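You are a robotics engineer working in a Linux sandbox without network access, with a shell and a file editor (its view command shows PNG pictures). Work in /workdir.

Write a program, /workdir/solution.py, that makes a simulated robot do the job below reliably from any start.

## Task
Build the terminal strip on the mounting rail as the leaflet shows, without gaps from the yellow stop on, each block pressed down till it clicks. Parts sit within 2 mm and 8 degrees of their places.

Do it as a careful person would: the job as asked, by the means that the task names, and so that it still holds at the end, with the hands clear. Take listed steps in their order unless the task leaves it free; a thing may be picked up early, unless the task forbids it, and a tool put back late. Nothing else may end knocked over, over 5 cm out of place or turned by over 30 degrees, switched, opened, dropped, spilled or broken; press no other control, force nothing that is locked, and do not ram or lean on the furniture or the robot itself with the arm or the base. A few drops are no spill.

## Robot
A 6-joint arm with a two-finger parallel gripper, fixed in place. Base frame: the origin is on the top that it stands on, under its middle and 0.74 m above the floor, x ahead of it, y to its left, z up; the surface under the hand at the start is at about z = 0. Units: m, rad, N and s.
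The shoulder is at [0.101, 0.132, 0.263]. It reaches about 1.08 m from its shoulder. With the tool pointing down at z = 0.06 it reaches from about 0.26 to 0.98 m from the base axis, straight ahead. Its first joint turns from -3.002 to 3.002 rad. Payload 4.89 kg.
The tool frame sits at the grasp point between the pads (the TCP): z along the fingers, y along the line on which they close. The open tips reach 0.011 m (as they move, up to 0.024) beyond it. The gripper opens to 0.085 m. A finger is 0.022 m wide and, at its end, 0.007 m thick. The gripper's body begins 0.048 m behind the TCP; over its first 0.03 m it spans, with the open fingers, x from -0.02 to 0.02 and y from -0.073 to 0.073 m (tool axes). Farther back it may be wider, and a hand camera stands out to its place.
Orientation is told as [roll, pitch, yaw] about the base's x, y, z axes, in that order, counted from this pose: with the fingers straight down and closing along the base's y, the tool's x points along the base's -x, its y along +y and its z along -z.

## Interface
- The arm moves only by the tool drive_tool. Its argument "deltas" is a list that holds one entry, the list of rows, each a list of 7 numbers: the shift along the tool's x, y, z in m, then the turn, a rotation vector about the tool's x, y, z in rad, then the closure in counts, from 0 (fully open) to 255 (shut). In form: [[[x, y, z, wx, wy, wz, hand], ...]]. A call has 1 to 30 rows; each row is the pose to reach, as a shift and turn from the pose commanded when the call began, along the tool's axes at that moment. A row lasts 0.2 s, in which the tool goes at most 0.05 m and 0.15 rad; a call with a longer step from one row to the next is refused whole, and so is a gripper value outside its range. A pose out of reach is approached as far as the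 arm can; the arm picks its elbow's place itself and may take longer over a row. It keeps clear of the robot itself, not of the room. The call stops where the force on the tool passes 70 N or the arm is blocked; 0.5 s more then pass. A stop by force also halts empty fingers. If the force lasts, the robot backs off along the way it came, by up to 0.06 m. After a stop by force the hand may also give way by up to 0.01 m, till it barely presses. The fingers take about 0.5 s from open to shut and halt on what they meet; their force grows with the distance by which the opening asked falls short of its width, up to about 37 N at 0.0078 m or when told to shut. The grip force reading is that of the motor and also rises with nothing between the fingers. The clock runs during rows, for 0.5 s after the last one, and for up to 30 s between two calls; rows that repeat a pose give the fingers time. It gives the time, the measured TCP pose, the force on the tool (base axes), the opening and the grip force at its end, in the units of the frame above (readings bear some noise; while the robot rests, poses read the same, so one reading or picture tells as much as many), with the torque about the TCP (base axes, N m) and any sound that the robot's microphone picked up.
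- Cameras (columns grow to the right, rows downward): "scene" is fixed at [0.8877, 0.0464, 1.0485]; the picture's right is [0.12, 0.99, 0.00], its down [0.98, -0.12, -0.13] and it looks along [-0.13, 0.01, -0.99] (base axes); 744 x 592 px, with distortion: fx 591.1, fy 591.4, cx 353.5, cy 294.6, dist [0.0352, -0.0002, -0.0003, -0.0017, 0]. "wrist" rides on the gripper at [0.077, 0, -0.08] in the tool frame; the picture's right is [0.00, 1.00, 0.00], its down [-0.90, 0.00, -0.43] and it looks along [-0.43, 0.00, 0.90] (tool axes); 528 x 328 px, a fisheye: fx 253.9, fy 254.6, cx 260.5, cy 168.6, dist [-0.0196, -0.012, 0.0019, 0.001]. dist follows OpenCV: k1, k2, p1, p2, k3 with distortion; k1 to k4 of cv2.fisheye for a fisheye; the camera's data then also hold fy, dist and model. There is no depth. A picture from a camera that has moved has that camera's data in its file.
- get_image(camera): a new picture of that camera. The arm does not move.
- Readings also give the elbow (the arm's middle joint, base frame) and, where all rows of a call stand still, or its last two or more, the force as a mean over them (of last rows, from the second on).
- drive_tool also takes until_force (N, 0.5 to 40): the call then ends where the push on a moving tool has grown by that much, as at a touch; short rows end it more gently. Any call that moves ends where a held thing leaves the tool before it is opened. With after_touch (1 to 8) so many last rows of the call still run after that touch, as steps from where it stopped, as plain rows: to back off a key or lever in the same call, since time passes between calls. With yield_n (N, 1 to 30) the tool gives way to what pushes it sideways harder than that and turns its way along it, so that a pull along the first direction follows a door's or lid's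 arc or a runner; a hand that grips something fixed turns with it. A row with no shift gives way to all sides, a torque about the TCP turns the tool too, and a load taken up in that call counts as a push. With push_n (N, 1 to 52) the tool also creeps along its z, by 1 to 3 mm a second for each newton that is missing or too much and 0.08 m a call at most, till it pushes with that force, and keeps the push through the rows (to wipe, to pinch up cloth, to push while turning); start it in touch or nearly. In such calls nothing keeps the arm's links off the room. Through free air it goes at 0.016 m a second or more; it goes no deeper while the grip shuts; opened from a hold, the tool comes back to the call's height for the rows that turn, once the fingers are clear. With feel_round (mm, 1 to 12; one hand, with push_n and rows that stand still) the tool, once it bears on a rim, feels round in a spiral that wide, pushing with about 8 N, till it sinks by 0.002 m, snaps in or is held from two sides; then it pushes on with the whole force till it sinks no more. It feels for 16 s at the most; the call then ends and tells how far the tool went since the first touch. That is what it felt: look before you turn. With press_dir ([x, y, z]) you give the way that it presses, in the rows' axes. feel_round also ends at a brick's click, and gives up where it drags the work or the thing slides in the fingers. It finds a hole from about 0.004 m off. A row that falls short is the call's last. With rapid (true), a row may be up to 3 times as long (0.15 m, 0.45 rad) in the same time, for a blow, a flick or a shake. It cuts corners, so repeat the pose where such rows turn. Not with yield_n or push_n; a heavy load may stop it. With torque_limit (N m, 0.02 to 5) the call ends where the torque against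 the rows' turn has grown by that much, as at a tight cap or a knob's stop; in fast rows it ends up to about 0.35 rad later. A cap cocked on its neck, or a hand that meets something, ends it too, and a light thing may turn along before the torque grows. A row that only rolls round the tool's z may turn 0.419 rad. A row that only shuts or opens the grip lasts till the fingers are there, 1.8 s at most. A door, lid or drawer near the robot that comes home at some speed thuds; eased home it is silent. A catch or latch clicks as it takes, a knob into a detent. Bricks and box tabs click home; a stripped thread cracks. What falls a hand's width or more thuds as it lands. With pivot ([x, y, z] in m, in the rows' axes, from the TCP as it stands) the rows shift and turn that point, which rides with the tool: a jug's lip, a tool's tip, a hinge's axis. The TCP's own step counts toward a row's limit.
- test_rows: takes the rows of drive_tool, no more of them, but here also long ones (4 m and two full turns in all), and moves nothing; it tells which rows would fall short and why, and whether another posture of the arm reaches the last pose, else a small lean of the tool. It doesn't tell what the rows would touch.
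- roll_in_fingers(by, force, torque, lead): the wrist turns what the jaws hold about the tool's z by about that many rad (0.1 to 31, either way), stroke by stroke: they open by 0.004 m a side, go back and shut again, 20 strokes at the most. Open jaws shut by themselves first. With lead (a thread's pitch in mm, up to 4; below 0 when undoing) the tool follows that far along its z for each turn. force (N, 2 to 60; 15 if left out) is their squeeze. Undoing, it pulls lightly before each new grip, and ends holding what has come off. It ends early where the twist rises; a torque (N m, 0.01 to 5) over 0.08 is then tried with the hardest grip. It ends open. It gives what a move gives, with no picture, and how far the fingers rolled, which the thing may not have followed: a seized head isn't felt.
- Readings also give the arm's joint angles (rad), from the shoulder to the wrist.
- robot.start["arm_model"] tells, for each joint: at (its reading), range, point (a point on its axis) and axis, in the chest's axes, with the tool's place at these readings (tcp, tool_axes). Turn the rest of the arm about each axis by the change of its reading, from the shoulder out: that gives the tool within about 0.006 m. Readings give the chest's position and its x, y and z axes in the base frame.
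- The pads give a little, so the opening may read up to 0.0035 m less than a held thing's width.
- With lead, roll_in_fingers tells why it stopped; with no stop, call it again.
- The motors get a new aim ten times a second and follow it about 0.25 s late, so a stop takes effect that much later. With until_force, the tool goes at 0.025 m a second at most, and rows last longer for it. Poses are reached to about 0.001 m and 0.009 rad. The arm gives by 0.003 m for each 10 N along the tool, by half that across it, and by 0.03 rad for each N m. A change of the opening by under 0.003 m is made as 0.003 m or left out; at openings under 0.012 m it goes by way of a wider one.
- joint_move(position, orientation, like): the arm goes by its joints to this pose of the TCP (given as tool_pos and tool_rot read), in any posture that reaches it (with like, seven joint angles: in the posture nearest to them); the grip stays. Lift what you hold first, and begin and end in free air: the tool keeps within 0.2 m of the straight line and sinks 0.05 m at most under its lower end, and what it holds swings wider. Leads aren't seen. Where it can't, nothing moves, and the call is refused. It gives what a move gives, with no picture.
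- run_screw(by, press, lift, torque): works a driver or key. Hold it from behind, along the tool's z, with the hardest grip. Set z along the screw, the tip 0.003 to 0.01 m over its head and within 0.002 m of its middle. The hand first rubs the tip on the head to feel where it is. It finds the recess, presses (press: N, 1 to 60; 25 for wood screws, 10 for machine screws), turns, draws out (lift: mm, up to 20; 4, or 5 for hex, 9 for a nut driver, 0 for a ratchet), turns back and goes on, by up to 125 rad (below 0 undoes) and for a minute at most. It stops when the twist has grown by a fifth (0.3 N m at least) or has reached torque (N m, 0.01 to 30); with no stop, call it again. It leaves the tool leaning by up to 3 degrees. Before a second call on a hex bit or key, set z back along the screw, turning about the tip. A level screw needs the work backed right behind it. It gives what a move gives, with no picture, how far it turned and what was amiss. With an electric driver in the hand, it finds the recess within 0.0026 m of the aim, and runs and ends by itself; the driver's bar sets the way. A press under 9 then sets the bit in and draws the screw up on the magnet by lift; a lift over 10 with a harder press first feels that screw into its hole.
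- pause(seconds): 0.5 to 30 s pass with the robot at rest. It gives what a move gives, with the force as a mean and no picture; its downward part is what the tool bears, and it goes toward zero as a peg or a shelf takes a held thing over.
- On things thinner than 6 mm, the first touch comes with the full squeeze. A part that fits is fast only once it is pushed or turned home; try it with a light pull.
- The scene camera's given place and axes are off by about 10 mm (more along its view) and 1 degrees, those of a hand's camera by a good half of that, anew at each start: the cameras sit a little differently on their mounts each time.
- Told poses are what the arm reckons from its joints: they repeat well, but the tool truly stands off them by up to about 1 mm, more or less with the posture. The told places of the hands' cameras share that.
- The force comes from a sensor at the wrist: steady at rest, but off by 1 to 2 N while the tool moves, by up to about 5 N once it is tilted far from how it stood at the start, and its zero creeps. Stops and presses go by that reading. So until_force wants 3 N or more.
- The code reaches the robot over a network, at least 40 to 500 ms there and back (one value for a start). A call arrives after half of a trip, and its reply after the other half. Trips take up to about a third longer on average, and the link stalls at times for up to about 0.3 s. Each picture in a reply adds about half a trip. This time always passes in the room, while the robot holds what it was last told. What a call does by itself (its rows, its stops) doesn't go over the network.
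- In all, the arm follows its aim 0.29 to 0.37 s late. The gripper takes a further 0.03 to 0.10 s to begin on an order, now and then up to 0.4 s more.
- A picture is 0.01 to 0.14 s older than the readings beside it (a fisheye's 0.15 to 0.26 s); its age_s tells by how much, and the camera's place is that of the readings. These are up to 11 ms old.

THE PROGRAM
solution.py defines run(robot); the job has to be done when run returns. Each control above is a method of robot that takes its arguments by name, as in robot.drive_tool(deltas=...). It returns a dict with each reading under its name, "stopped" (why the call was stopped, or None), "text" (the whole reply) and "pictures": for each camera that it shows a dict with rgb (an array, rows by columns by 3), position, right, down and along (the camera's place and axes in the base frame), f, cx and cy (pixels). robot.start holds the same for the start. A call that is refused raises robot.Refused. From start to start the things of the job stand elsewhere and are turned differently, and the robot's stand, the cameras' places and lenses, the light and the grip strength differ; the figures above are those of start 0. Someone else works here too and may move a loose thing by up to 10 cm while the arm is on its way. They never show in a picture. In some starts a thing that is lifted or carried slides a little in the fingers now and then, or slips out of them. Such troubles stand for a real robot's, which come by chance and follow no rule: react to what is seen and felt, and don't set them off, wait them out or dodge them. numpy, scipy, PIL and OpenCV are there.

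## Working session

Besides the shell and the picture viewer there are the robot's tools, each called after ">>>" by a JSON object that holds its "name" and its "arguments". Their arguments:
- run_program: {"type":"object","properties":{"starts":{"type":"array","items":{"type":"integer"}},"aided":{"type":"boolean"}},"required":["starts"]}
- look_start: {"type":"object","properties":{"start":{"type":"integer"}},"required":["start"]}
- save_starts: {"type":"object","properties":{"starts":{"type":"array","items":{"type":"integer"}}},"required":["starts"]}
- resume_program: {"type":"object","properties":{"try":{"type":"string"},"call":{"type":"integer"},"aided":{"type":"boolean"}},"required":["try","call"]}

Start 0 reads:
clock: 0.0
tool_pos: [0.54, -0.0075, 0.3444]
tool_rot: [0.0, -0.001, 0.0]
contact_force: [0.0, 0.0, 0.0]
wrist_torque: [0.0, 0.0, 0.0]
gripper_width: 0.0853
grasp_force: 0.1
joint angles: [-0.298, -0.042, 0.0, 1.874, 1.833, 1.571, -0.298]
elbow: [0.045, 0.0123, 0.6879]
chest position: [-0.0001, -0.0001, 0.263]
chest axes: [[1.0, 0.0, 0.0], [0.0, 1.0, 0.0], [0.0, 0.0, 1.0]]
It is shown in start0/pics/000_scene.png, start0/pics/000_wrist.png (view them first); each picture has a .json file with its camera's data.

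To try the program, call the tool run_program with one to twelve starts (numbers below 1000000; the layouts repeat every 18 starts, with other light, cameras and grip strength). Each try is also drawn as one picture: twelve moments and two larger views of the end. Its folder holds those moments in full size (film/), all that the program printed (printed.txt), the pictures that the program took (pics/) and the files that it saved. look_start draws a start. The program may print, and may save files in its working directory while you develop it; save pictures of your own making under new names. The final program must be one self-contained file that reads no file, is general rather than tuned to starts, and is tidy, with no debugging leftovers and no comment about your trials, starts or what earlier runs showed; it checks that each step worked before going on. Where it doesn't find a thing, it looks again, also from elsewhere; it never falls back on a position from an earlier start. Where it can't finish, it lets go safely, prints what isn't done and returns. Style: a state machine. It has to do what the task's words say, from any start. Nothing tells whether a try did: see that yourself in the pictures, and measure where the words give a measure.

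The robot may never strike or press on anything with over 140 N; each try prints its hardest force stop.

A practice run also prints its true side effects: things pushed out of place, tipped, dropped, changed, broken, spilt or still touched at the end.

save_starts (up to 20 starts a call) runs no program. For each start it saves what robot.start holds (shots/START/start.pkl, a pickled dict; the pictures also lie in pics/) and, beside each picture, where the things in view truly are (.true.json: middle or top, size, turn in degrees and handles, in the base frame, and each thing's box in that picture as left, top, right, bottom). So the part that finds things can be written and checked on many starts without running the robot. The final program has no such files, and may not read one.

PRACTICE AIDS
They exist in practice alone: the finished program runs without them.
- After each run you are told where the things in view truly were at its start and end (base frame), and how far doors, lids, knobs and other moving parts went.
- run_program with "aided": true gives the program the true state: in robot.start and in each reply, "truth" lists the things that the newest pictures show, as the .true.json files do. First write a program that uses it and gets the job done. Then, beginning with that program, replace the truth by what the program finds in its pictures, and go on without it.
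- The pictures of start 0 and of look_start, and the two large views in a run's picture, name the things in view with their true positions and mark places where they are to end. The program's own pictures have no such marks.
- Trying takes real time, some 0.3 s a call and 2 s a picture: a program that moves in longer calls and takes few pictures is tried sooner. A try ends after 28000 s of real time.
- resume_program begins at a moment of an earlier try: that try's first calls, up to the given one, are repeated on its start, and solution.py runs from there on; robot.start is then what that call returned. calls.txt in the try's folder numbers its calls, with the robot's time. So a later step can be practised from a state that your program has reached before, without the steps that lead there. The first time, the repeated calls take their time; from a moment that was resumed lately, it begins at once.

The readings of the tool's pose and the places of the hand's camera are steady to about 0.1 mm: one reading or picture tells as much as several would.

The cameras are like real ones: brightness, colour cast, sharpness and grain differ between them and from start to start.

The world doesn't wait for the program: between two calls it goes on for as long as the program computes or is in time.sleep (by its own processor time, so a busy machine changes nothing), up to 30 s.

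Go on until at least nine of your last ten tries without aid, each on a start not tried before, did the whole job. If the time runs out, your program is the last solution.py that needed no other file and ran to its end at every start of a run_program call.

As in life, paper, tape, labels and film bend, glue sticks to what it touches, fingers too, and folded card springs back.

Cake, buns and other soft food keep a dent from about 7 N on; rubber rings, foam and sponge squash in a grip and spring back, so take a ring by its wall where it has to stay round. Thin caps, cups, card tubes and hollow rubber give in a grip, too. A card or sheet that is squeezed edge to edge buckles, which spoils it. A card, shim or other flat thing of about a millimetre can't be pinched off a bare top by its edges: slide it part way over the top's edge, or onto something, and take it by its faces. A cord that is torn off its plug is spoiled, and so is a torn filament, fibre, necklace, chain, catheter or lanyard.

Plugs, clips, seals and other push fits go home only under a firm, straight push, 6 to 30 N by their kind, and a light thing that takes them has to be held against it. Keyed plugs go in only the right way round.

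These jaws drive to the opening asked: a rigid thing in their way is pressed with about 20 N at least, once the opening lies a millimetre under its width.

```bash
cd /workdir; ls -laR . | head -50; cat start0/pics/*.json; nproc; free -g; python3 -V
```

```text
.:
total 16
drwxr-xr-x  4 agent agent 4096 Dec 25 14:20 .
drwxr-xr-x 22 root  root  4096 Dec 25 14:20 ..
drwxr-xr-x  2 agent agent 4096 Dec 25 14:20 pics
drwxr-xr-x  3 agent agent 4096 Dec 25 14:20 start0

./pics:
total 8
drwxr-xr-x 2 agent agent 4096 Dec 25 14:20 .
drwxr-xr-x 4 agent agent 4096 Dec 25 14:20 ..

./start0:
total 12
drwxr-xr-x 3 agent agent 4096 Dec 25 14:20 .
drwxr-xr-x 4 agent agent 4096 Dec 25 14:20 ..
drwxr-xr-x 2 agent agent 4096 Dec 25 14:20 pics

./start0/pics:
total 748
drwxr-xr-x 2 agent agent   4096 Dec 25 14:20 .
drwxr-xr-x 3 agent agent   4096 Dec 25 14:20 ..
-rw-r--r-- 1 agent agent    276 Jan  1  1970 000_scene.json
-rw-r--r-- 1 agent agent 504986 Jan  1  1970 000_scene.png
-rw-r--r-- 1 agent agent    272 Jan  1  1970 000_wrist.json
-rw-r--r-- 1 agent agent 238263 Jan  1  1970 000_wrist.png
{"position": [0.8877, 0.0464, 1.0485], "right": [0.1172, 0.9931, 0.0], "down": [0.985, -0.1162, -0.1275], "along": [-0.1266, 0.0149, -0.9918], "f": 591.1, "cx": 353.5, "cy": 294.6, "fy": 591.4, "dist": [0.0352, -0.0002, -0.0003, -0.0017, 0], "model": "radial", "age_s": 0.069}{"position": [0.4635, -0.0074, 0.424], "right": [-0.0007, 1.0, -0.0014], "down": [0.9016, 0.0013, 0.4326], "along": [0.4326, -0.0009, -0.9016], "f": 253.9, "cx": 260.5, "cy": 168.6, "fy": 254.6, "dist": [-0.0196, -0.012, 0.0019, 0.001], "model": "fisheye", "age_s": 0.222}2
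               total        used        free      shared  buff/cache   available
Mem:               3           0           3           0           0           3
Swap:              0           0           0
Python 3.13.15
```

View /workdir/start0/pics/000_scene.png

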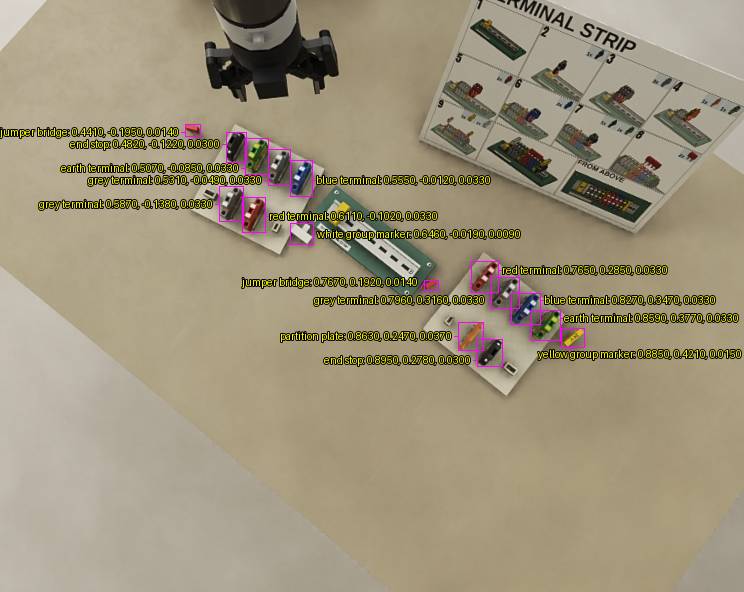

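View /workdir/start0/pics/000_wrist.png

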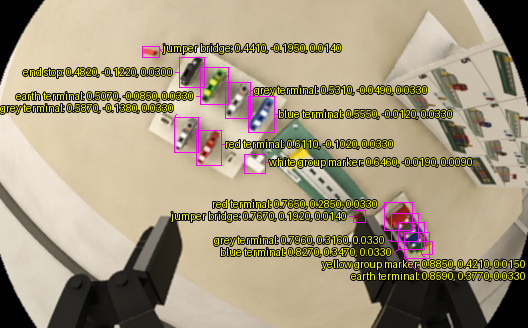

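>>> {"name": "save_starts", "arguments": {"starts": [0,1,2,3,4,5,6,7,8,9,10,11,12,13,14,15,16,17]}}

```text
shots/0: start.pkl, pics/000_scene.true.json, pics/000_wrist.true.json
shots/1: start.pkl, pics/000_scene.true.json, pics/000_wrist.true.json
shots/2: start.pkl, pics/000_scene.true.json, pics/000_wrist.true.json
shots/3: start.pkl, pics/000_scene.true.json, pics/000_wrist.true.json
shots/4: start.pkl, pics/000_scene.true.json, pics/000_wrist.true.json
shots/5: start.pkl, pics/000_scene.true.json, pics/000_wrist.true.json
shots/6: start.pkl, pics/000_scene.true.json, pics/000_wrist.true.json
shots/7: start.pkl, pics/000_scene.true.json, pics/000_wrist.true.json
shots/8: start.pkl, pics/000_scene.true.json, pics/000_wrist.true.json
shots/9: start.pkl, pics/000_scene.true.json, pics/000_wrist.true.json
shots/10: start.pkl, pics/000_scene.true.json, pics/000_wrist.true.json
shots/11: start.pkl, pics/000_scene.true.json, pics/000_wrist.true.json
shots/12: start.pkl, pics/000_scene.true.json, pics/000_wrist.true.json
shots/13: start.pkl, pics/000_scene.true.json, pics/000_wrist.true.json
shots/14: start.pkl, pics/000_scene.true.json, pics/000_wrist.true.json
shots/15: start.pkl, pics/000_scene.true.json, pics/000_wrist.true.json
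shots/16: start.pkl, pics/000_scene.true.json, pics/000_wrist.true.json
shots/17: start.pkl, pics/000_scene.true.json, pics/000_wrist.true.json
```

>>> {"name": "look_start", "arguments": {"start": 1}}

```text
clock: 0.0
tool_pos: [0.4375, 0.2491, 0.3597]
tool_rot: [0.0, -0.002, 0.0]
contact_force: [0.0, 0.0, 0.0]
wrist_torque: [0.0, 0.0, 0.0]
gripper_width: 0.085
grasp_force: 0.0
joint angles: [0.283, -0.122, 0.0, 1.906, 1.785, 1.571, 0.283]
elbow: [0.0089, -0.0081, 0.6849]
chest position: [-0.0001, 0.0, 0.263]
chest axes: [[1.0, 0.0, 0.0], [0.0, 1.0, 0.0], [0.0, 0.0, 1.0]]
pictures: runs/002_start1/pics/000_scene.png, runs/002_start1/pics/000_wrist.png
```

```bash
cd /workdir; ls -R shots/0 runs; cat shots/0/pics/000_scene.true.json; echo; python3 -c "
import pickle
d=pickle.load(open('shots/0/start.pkl','rb'))
for k,v in d.items():
    if k=='pictures':
        for c,p in v.items(): print(c,{a:(b if a!='rgb' else b.shape) for a,b in p.items()})
    else: print(k,repr(v))
"; pip list 2>/dev/null
```

```text
runs:
002_start1

runs/002_start1:
pics

runs/002_start1/pics:
000_scene.json
000_scene.png
000_wrist.json
000_wrist.png

shots/0:
pics
start.pkl

shots/0/pics:
000_scene.json
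000_scene.png
000_scene.true.json
000_wrist.json
000_wrist.png
000_wrist.true.json
{"time_s": 0.0, "things": [{"name": "jumper bridge", "centre": [0.441, -0.195, 0.014], "size": [0.022, 0.008, 0.028], "yaw": 70.0, "tilt": 0, "foot_top_z": [0.0, 0.028], "box": [185, 124, 200, 136]}, {"name": "white group marker", "centre": [0.646, -0.019, 0.009], "size": [0.009, 0.038, 0.029], "yaw": 57.0, "tilt": 88, "foot_top_z": [0.0, 0.018], "box": [290, 223, 313, 244]}, {"name": "jumper bridge", "centre": [0.767, 0.192, 0.014], "size": [0.022, 0.008, 0.028], "yaw": -69.0, "tilt": 0, "foot_top_z": [0.0, 0.028], "box": [424, 280, 438, 290]}, {"name": "yellow group marker", "centre": [0.885, 0.421, 0.015], "size": [0.009, 0.038, 0.029], "yaw": -147.0, "tilt": 0, "foot_top_z": [0.0, 0.029], "box": [561, 328, 584, 347]}, {"name": "end stop", "centre": [0.482, -0.122, 0.03], "size": [0.01, 0.05, 0.044], "yaw": 57.0, "tilt": 0, "foot_top_z": [0.008, 0.052], "box": [226, 132, 246, 162]}, {"name": "grey terminal", "centre": [0.531, -0.049, 0.033], "size": [0.012, 0.056, 0.049], "yaw": 57.0, "tilt": 0, "foot_top_z": [0.008, 0.057], "box": [268, 149, 290, 185]}, {"name": "grey terminal", "centre": [0.587, -0.138, 0.033], "size": [0.012, 0.056, 0.049], "yaw": 57.0, "tilt": 0, "foot_top_z": [0.008, 0.057], "box": [219, 186, 243, 221]}, {"name": "grey terminal", "centre": [0.796, 0.316, 0.033], "size": [0.012, 0.056, 0.049], "yaw": 45.0, "tilt": 0, "foot_top_z": [0.008, 0.057], "box": [491, 277, 519, 308]}, {"name": "earth terminal", "centre": [0.507, -0.085, 0.033], "size": [0.012, 0.056, 0.049], "yaw": 57.0, "tilt": 0, "foot_top_z": [0.008, 0.057], "box": [245, 138, 268, 174]}, {"name": "partition plate", "centre": [0.863, 0.247, 0.037], "size": [0.004, 0.056, 0.058], "yaw": 45.0, "tilt": 0, "foot_top_z":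 [0.008, 0.066], "box": [458, 322, 483, 350]}, {"name": "red terminal", "centre": [0.611, -0.102, 0.033], "size": [0.012, 0.056, 0.049], "yaw": 57.0, "tilt": 0, "foot_top_z": [0.008, 0.057], "box": [242, 197, 265, 232]}, {"name": "red terminal", "centre": [0.765, 0.285, 0.033], "size": [0.012, 0.056, 0.049], "yaw": 45.0, "tilt": 0, "foot_top_z": [0.008, 0.057], "box": [471, 261, 498, 292]}, {"name": "blue terminal", "centre": [0.555, -0.012, 0.033], "size": [0.012, 0.056, 0.049], "yaw": 57.0, "tilt": 0, "foot_top_z": [0.008, 0.057], "box": [290, 160, 312, 196]}, {"name": "blue terminal", "centre": [0.827, 0.347, 0.033], "size": [0.012, 0.056, 0.049], "yaw": 45.0, "tilt": 0, "foot_top_z": [0.008, 0.057], "box": [511, 293, 540, 324]}, {"name": "earth terminal", "centre": [0.859, 0.377, 0.033], "size": [0.012, 0.056, 0.049], "yaw": 45.0, "tilt": 0, "foot_top_z": [0.008, 0.057], "box": [531, 310, 560, 340]}, {"name": "end stop", "centre": [0.895, 0.278, 0.03], "size": [0.01, 0.05, 0.044], "yaw": 45.0, "tilt": 0, "foot_top_z": [0.008, 0.052], "box": [477, 339, 502, 366]}]}
stopped None
text 'clock: 0.0\ntool_pos: [0.54, -0.0075, 0.3444]\ntool_rot: [0.0, -0.001, 0.0]\ncontact_force: [0.0, 0.0, 0.0]\nwrist_torque: [0.0, 0.0, 0.0]\ngripper_width: 0.0853\ngrasp_force: 0.1\njoint angles: [-0.298, -0.042, 0.0, 1.874, 1.833, 1.571, -0.298]\nelbow: [0.045, 0.0123, 0.6879]\nchest position: [-0.0001, -0.0001, 0.263]\nchest axes: [[1.0, 0.0, 0.0], [0.0, 1.0, 0.0], [0.0, 0.0, 1.0]]'
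clock 0.0
tool_pos [0.54, -0.0075, 0.3444]
tool_rot [0.0, -0.001, 0.0]
contact_force [0.0, 0.0, 0.0]
wrist_torque [0.0, 0.0, 0.0]
gripper_width 0.0853
grasp_force 0.1
joint angles [-0.298, -0.042, 0.0, 1.874, 1.833, 1.571, -0.298]
elbow [0.045, 0.0123, 0.6879]
chest position [-0.0001, -0.0001, 0.263]
chest axes [[1.0, 0.0, 0.0], [0.0, 1.0, 0.0], [0.0, 0.0, 1.0]]
scene {'position': array([0.8877, 0.0464, 1.0485]), 'right': array([0.1172, 0.9931, 0.    ]), 'down': array([ 0.985 , -0.1162, -0.1275]), 'along': array([-0.1266,  0.0149, -0.9918]), 'f': 591.1, 'cx': 353.5, 'cy': 294.6, 'fy': 591.4, 'dist': array([ 0.0352, -0.0002, -0.0003, -0.0017,  0.    ]), 'model': 'radial', 'age_s': 0.069, 'rgb': (592, 744, 3)}
wrist {'position': array([ 0.4635, -0.0074,  0.424 ]), 'right': array([-7.0e-04,  1.0e+00, -1.4e-03]), 'down': array([0.9016, 0.0013, 0.4326]), 'along': array([ 4.326e-01, -9.000e-04, -9.016e-01]), 'f': 253.9, 'cx': 260.5, 'cy': 168.6, 'fy': 254.6, 'dist': array([-0.0196, -0.012 ,  0.0019,  0.001 ]), 'model': 'fisheye', 'age_s': 0.222, 'rgb': (328, 528, 3)}
arm_model {'at': [-0.29845, -0.04189, 0.0, 1.87413, 1.83329, 1.57027, -0.29897], 'range': [[-2.96706, 2.96706], [-1.65806, 1.95477], [0.0, 0.0], [0.03491, 2.86234], [-1.15192, 4.76475], [-2.96706, 2.96706], [-3.05433, 3.05433]], 'point': [[0.06, 0.0, 0.0], [0.1006, 0.1319, 0.0], [0.1006, 0.1319, 0.0], [0.045, 0.0119, 0.4247], [0.407, -0.0994, 0.3234], [0.4443, 0.022, 0.3234], [0.54, -0.0074, 0.2235]], 'axis': [[0.0, 0.0, 1.0], [0.294, 0.9558, 0.0], [0.0, 0.0, 0.0], [0.294, 0.9558, 0.0], [-0.294, -0.9558, 0.0], [-0.9558, 0.294, -0.0011], [0.0012, 0.0001, -1.0]], 'slides': [False, False, False, False, False, False, False], 'tcp': [0.5402, -0.0074, 0.0814], 'tool_axes': [[-1.0, -0.0006, -0.0012], [-0.0006, 1.0, 0.0001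], [0.0012, 0.0001, -1.0]]}
```

View /workdir/runs/002_start1/pics/000_scene.png

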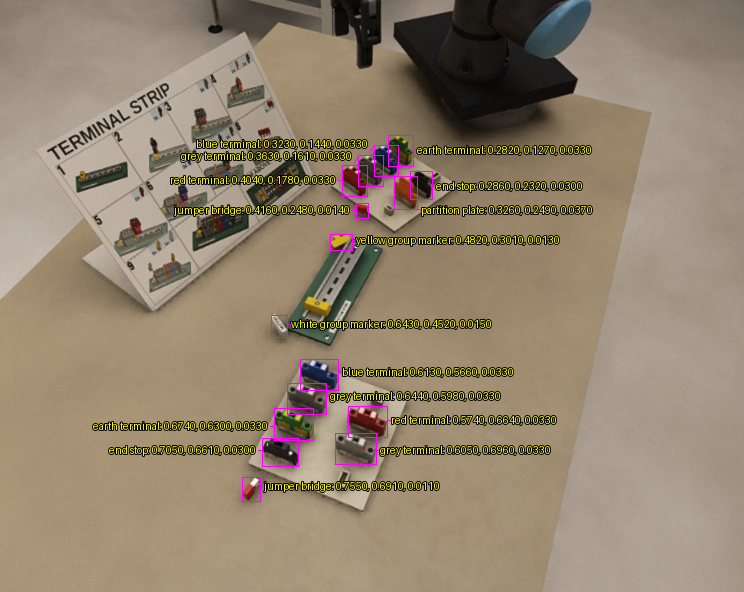

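```bash
cd /workdir; mkdir -p v; cat > mont.py <<'E'
import cv2,sys,numpy as np
def mont(files,cols,out,scale=1,labels=None):
    ims=[cv2.imread(f) if isinstance(f,str) else f for f in files]
    if scale!=1: ims=[cv2.resize(i,None,fx=scale,fy=scale,interpolation=cv2.INTER_CUBIC if scale>1 else cv2.INTER_AREA) for i in ims]
    h=max(i.shape[0] for i in ims);w=max(i.shape[1] for i in ims)
    rows=(len(ims)+cols-1)//cols
    o=np.zeros((rows*h,cols*w,3),np.uint8)
    for k,i in enumerate(ims):
        y,x=(k//cols)*h,(k%cols)*w
        o[y:y+i.shape[0],x:x+i.shape[1]]=i
        if labels: cv2.putText(o,str(labels[k]),(x+4,y+18),0,0.6,(255,0,255),2)
    cv2.imwrite(out,o)
E
python3 -c "
from mont import *
for j in range(3):
    r=range(j*6,j*6+6)
    mont([f'shots/{i}/pics/000_scene.png' for i in r],3,f'v/sc{j}.png',labels=list(r))
"
python3 -c "
import json,pickle
for s in range(18):
    d=pickle.load(open(f'shots/{s}/start.pkl','rb'))
    print(s,d['tool_pos'],d['tool_rot'],d['pictures']['scene']['position'],d['pictures']['scene']['rgb'].shape,d['pictures']['scene']['f'],d['pictures']['wrist']['rgb'].shape,d['pictures']['wrist']['f'],d['pictures']['wrist']['position']-d['tool_pos'])
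    t=json.load(open(f'shots/{s}/pics/000_scene.true.json'))['things']
    print('  n',len(t))
    for x in t:
        if 'marker' in x['name'] or 'jumper' in x['name']: print('   ',x['name'],x['centre'],x['size'],x['yaw'],x['tilt'],x['foot_top_z'])
"
```

```text
0 [0.54, -0.0075, 0.3444] [0.0, -0.001, 0.0] [0.8877 0.0464 1.0485] (592, 744, 3) 591.1 (328, 528, 3) 253.9 [-7.65e-02  1.00e-04  7.96e-02]
  n 16
    jumper bridge [0.441, -0.195, 0.014] [0.022, 0.008, 0.028] 70.0 0 [0.0, 0.028]
    white group marker [0.646, -0.019, 0.009] [0.009, 0.038, 0.029] 57.0 88 [0.0, 0.018]
    jumper bridge [0.767, 0.192, 0.014] [0.022, 0.008, 0.028] -69.0 0 [0.0, 0.028]
    yellow group marker [0.885, 0.421, 0.015] [0.009, 0.038, 0.029] -147.0 0 [0.0, 0.029]
1 [0.4375, 0.2491, 0.3597] [0.0, -0.002, 0.0] [0.7415 1.0319 0.8399] (592, 744, 3) 608.2 (328, 528, 3) 253.9 [-0.0772  0.0005  0.0797]
  n 16
    jumper bridge [0.755, 0.691, 0.011] [0.022, 0.008, 0.028] 35.0 90 [0.0, 0.022]
    white group marker [0.643, 0.452, 0.015] [0.009, 0.038, 0.029] -167.0 0 [0.0, 0.029]
    jumper bridge [0.416, 0.248, 0.014] [0.022, 0.008, 0.028] -36.0 0 [0.0, 0.028]
    yellow group marker [0.482, 0.301, 0.013] [0.009, 0.038, 0.029] 135.0 90 [0.008, 0.017]
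2 [0.4226, -0.1399, 0.3456] [0.0, 0.0, 0.0] [0.8157 0.0378 1.3186] (592, 744, 3) 820.5 (328, 528, 3) 253.9 [-0.0772 -0.0002  0.0795]
  n 16
    jumper bridge [0.848, -0.43, 0.014] [0.022, 0.008, 0.028] 35.0 0 [0.0, 0.028]
    white group marker [0.446, -0.436, 0.015] [0.009, 0.038, 0.029] 72.0 0 [0.0, 0.029]
    jumper bridge [0.381, -0.223, 0.014] [0.022, 0.008, 0.028] 178.0 0 [0.0, 0.028]
    yellow group marker [0.573, -0.271, 0.015] [0.009, 0.038, 0.029] -137.0 0 [0.0, 0.029]
3 [0.4739, 0.2801, 0.3554] [0.0, 0.0, 0.0] [0.349  0.5336 1.0035] (592, 744, 3) 609.9 (328, 528, 3) 253.9 [-0.0772  0.0002  0.0793]
  n 16
    jumper bridge [0.683, 0.667, 0.022] [0.022, 0.008, 0.028] 177.0 0 [0.008, 0.036]
    white group marker [0.657, 0.374, 0.015] [0.009, 0.038, 0.029] -10.0 0 [0.0, 0.029]
    jumper bridge [0.406, 0.356, 0.014] [0.022, 0.008, 0.028] 151.0 0 [0.0, 0.028]
    yellow group marker [0.532, 0.305, 0.015] [0.009, 0.038, 0.029] 21.0 0 [0.0, 0.029]
4 [0.1452, 0.4679, 0.3073] [0.002, -0.001, 0.0] [0.3517 0.4811 1.0159] (592, 744, 3) 682.8 (328, 528, 3) 253.9 [-0.0765 -0.0002  0.0795]
  n 16
    jumper bridge [0.585, 0.486, 0.014] [0.022, 0.008, 0.028] 100.0 0 [0.0, 0.028]
    white group marker [0.445, 0.339, 0.015] [0.009, 0.038, 0.029] -102.0 0 [0.0, 0.029]
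    jumper bridge [0.551, 0.216, 0.014] [0.022, 0.008, 0.028] -62.0 0 [0.0, 0.028]
    yellow group marker [0.506, 0.438, 0.015] [0.009, 0.038, 0.029] 174.0 0 [0.0, 0.029]
5 [0.5198, -0.2921, 0.3582] [0.0, 0.002, 0.0] [ 0.6085 -0.6541  0.9919] (592, 744, 3) 565.3 (328, 528, 3) 253.9 [-0.0773  0.0001  0.0799]
  n 16
    jumper bridge [0.276, -0.812, 0.014] [0.022, 0.008, 0.028] -118.0 0 [0.0, 0.028]
    white group marker [0.29, -0.574, 0.015] [0.009, 0.038, 0.029] -137.0 0 [0.0, 0.029]
    jumper bridge [0.337, -0.451, 0.014] [0.022, 0.008, 0.028] -163.0 0 [0.0, 0.028]
    yellow group marker [0.422, -0.337, 0.015] [0.009, 0.038, 0.029] -55.0 0 [0.0, 0.029]
6 [0.4622, -0.0149, 0.3513] [0.0, 0.0, 0.002] [ 0.7055 -0.4388  0.9982] (592, 744, 3) 640.0 (328, 528, 3) 253.9 [-0.0771  0.0003  0.0795]
  n 16
    jumper bridge [0.544, -0.271, 0.014] [0.022, 0.008, 0.028] -47.0 0 [0.0, 0.028]
    white group marker [0.417, -0.107, 0.015] [0.009, 0.038, 0.029] 155.0 0 [0.0, 0.029]
    jumper bridge [0.651, -0.309, 0.014] [0.022, 0.008, 0.028] -34.0 0 [0.0, 0.028]
    yellow group marker [0.78, -0.15, 0.015] [0.009, 0.038, 0.029] -60.0 0 [0.0, 0.029]
7 [0.6331, -0.0883, 0.3409] [0.0, 0.0, 0.0] [ 0.5954 -0.6736  1.0387] (592, 744, 3) 610.0 (328, 528, 3) 253.9 [-0.0765  0.0003  0.0792]
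  n 16
    jumper bridge [0.197, -0.419, 0.014] [0.022, 0.008, 0.028] 38.0 0 [0.0, 0.028]
    white group marker [0.62, -0.49, 0.015] [0.009, 0.038, 0.029] 80.0 0 [0.0, 0.029]
    jumper bridge [0.826, -0.556, 0.014] [0.022, 0.008, 0.028] 7.0 0 [0.0, 0.028]
    yellow group marker [0.925, -0.322, 0.015] [0.009, 0.038, 0.029] -156.0 0 [0.0, 0.029]
8 [0.441, 0.1559, 0.3439] [0.002, 0.0, 0.002] [0.4584 0.5011 0.999 ] (592, 744, 3) 546.0 (328, 528, 3) 253.9 [-0.077  -0.0001  0.0795]
  n 16
    jumper bridge [0.699, 0.386, 0.014] [0.022, 0.008, 0.028] -32.0 0 [0.0, 0.028]
    white group marker [0.555, 0.503, 0.015] [0.009, 0.038, 0.029] 44.0 0 [0.0, 0.029]
    jumper bridge [0.448, 0.346, 0.014] [0.022, 0.008, 0.028] 129.0 0 [0.0, 0.028]
    yellow group marker [0.607, 0.237, 0.015] [0.009, 0.038, 0.029] -146.0 0 [0.0, 0.029]
9 [0.4685, -0.0013, 0.3548] [0.0, 0.0, 0.0] [0.4167 0.4994 1.0592] (592, 744, 3) 630.1 (328, 528, 3) 253.9 [-0.077  -0.0004  0.0796]
  n 16
    jumper bridge [0.668, 0.66, 0.014] [0.022, 0.008, 0.028] 80.0 0 [0.0, 0.028]
    white group marker [0.865, 0.527, 0.015] [0.009, 0.038, 0.029] 107.0 0 [0.0, 0.029]
    jumper bridge [0.518, 0.449, 0.014] [0.022, 0.008, 0.028] 32.0 0 [0.0, 0.028]
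    yellow group marker [0.63, 0.371, 0.013] [0.009, 0.038, 0.029] 142.0 90 [0.008, 0.017]
10 [0.3941, -0.2661, 0.2561] [0.002, 0.0, -0.004] [ 0.4177 -0.748   1.014 ] (592, 744, 3) 625.6 (328, 528, 3) 253.9 [-0.0774 -0.0002  0.0794]
  n 16
    jumper bridge [0.18, -0.407, 0.014] [0.022, 0.008, 0.028] 57.0 0 [0.0, 0.028]
    white group marker [0.567, -0.332, 0.015] [0.009, 0.038, 0.029] 124.0 0 [0.0, 0.029]
    jumper bridge [0.653, -0.329, 0.014] [0.022, 0.008, 0.028] -61.0 0 [0.0, 0.028]
    yellow group marker [0.928, -0.307, 0.015] [0.009, 0.038, 0.029] -86.0 0 [0.0, 0.029]
11 [0.4054, 0.34, 0.3055] [0.0, 0.002, 0.0] [0.5212 0.6243 1.0317] (592, 744, 3) 598.4 (328, 528, 3) 253.9 [-0.0769  0.0005  0.0797]
  n 16
    jumper bridge [0.484, 0.419, 0.014] [0.022, 0.008, 0.028] 50.0 0 [0.0, 0.028]
    white group marker [0.771, 0.663, 0.015] [0.009, 0.038, 0.029] -65.0 0 [0.0, 0.029]
    jumper bridge [0.256, 0.274, 0.014] [0.022, 0.008, 0.028] 22.0 0 [0.0, 0.028]
    yellow group marker [0.599, 0.275, 0.015] [0.009, 0.038, 0.029] 81.0 0 [0.0, 0.029]
12 [0.4499, 0.017, 0.2637] [-0.002, 0.002, 0.002] [ 0.5108 -0.6877  1.3031] (592, 744, 3) 820.5 (328, 528, 3) 253.9 [-0.0765  0.0002  0.0798]
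  n 16
    jumper bridge [0.496, -0.352, 0.004] [0.022, 0.008, 0.028] -139.0 90 [0.0, 0.008]
    white group marker [0.573, -0.458, 0.015] [0.009, 0.038, 0.029] -170.0 0 [0.0, 0.029]
    jumper bridge [1.036, -0.228, 0.014] [0.022, 0.008, 0.028] 20.0 0 [0.0, 0.028]
    yellow group marker [0.541, -0.282, 0.013] [0.009, 0.038, 0.029] 26.0 90 [0.008, 0.017]
13 [0.4097, -0.2987, 0.3482] [0.0, -0.002, 0.002] [0.6259 0.1736 1.3428] (592, 744, 3) 820.5 (328, 528, 3) 253.9 [-0.0774 -0.0002  0.0797]
  n 16
    jumper bridge [0.881, -0.265, 0.014] [0.022, 0.008, 0.028] -52.0 0 [0.0, 0.028]
    white group marker [0.848, -0.445, 0.013] [0.009, 0.038, 0.029] 114.0 90 [0.008, 0.017]
    jumper bridge [0.499, -0.375, 0.022] [0.022, 0.008, 0.028] 113.0 0 [0.008, 0.036]
    yellow group marker [0.509, -0.427, 0.015] [0.009, 0.038, 0.029] 135.0 0 [0.0, 0.029]
14 [0.5716, 0.0362, 0.268] [0.0, 0.0, 0.0] [0.3114 0.5601 0.9864] (592, 744, 3) 734.0 (328, 528, 3) 253.9 [-0.0767 -0.0006  0.0794]
  n 16
    jumper bridge [0.634, 0.38, 0.022] [0.022, 0.008, 0.028] 12.0 0 [0.008, 0.036]
    white group marker [0.428, 0.381, 0.015] [0.009, 0.038, 0.029] -29.0 0 [0.0, 0.029]
    jumper bridge [0.448, 0.342, 0.014] [0.022, 0.008, 0.028] -25.0 0 [0.0, 0.028]
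    yellow group marker [0.452, 0.288, 0.015] [0.009, 0.038, 0.029] 105.0 0 [0.0, 0.029]
15 [0.3413, 0.4199, 0.3088] [0.0, 0.0, 0.002] [0.5572 0.7047 1.0511] (592, 744, 3) 642.0 (328, 528, 3) 253.9 [-0.0768  0.0003  0.0794]
  n 16
    jumper bridge [0.468, 0.484, 0.014] [0.022, 0.008, 0.028] -35.0 0 [0.0, 0.028]
    white group marker [0.766, 0.721, 0.015] [0.009, 0.038, 0.029] 112.0 0 [0.0, 0.029]
    jumper bridge [0.47, 0.378, 0.022] [0.022, 0.008, 0.028] 42.0 0 [0.008, 0.036]
    yellow group marker [0.382, 0.459, 0.015] [0.009, 0.038, 0.029] -72.0 0 [0.0, 0.029]
16 [0.474, 0.2242, 0.3588] [0.0, -0.002, 0.0] [0.3435 0.7038 1.0092] (592, 744, 3) 604.8 (328, 528, 3) 253.9 [-7.72e-02  1.00e-04  7.93e-02]
  n 16
    jumper bridge [0.713, 0.687, 0.014] [0.022, 0.008, 0.028] 1.0 0 [0.0, 0.028]
    white group marker [0.644, 0.322, 0.005] [0.009, 0.038, 0.029] 133.0 90 [0.0, 0.009]
    jumper bridge [0.593, 0.133, 0.014] [0.022, 0.008, 0.028] 170.0 0 [0.0, 0.028]
    yellow group marker [0.266, 0.283, 0.015] [0.009, 0.038, 0.029] 64.0 0 [0.0, 0.029]
17 [0.3207, -0.3848, 0.2989] [0.0, 0.0, 0.0] [ 0.3554 -0.3836  1.0118] (592, 744, 3) 693.5 (328, 528, 3) 253.9 [-0.077  -0.0004  0.0796]
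  n 16
    jumper bridge [0.472, 0.129, 0.011] [0.022, 0.008, 0.028] -15.0 90 [0.0, 0.022]
    white group marker [0.675, 0.027, 0.015] [0.009, 0.038, 0.029] -9.0 0 [0.0, 0.029]
    jumper bridge [0.601, -0.247, 0.014] [0.022, 0.008, 0.028] 91.0 0 [0.0, 0.028]
    yellow group marker [0.546, -0.22, 0.015] [0.009, 0.038, 0.029] -11.0 0 [0.0, 0.029]
```

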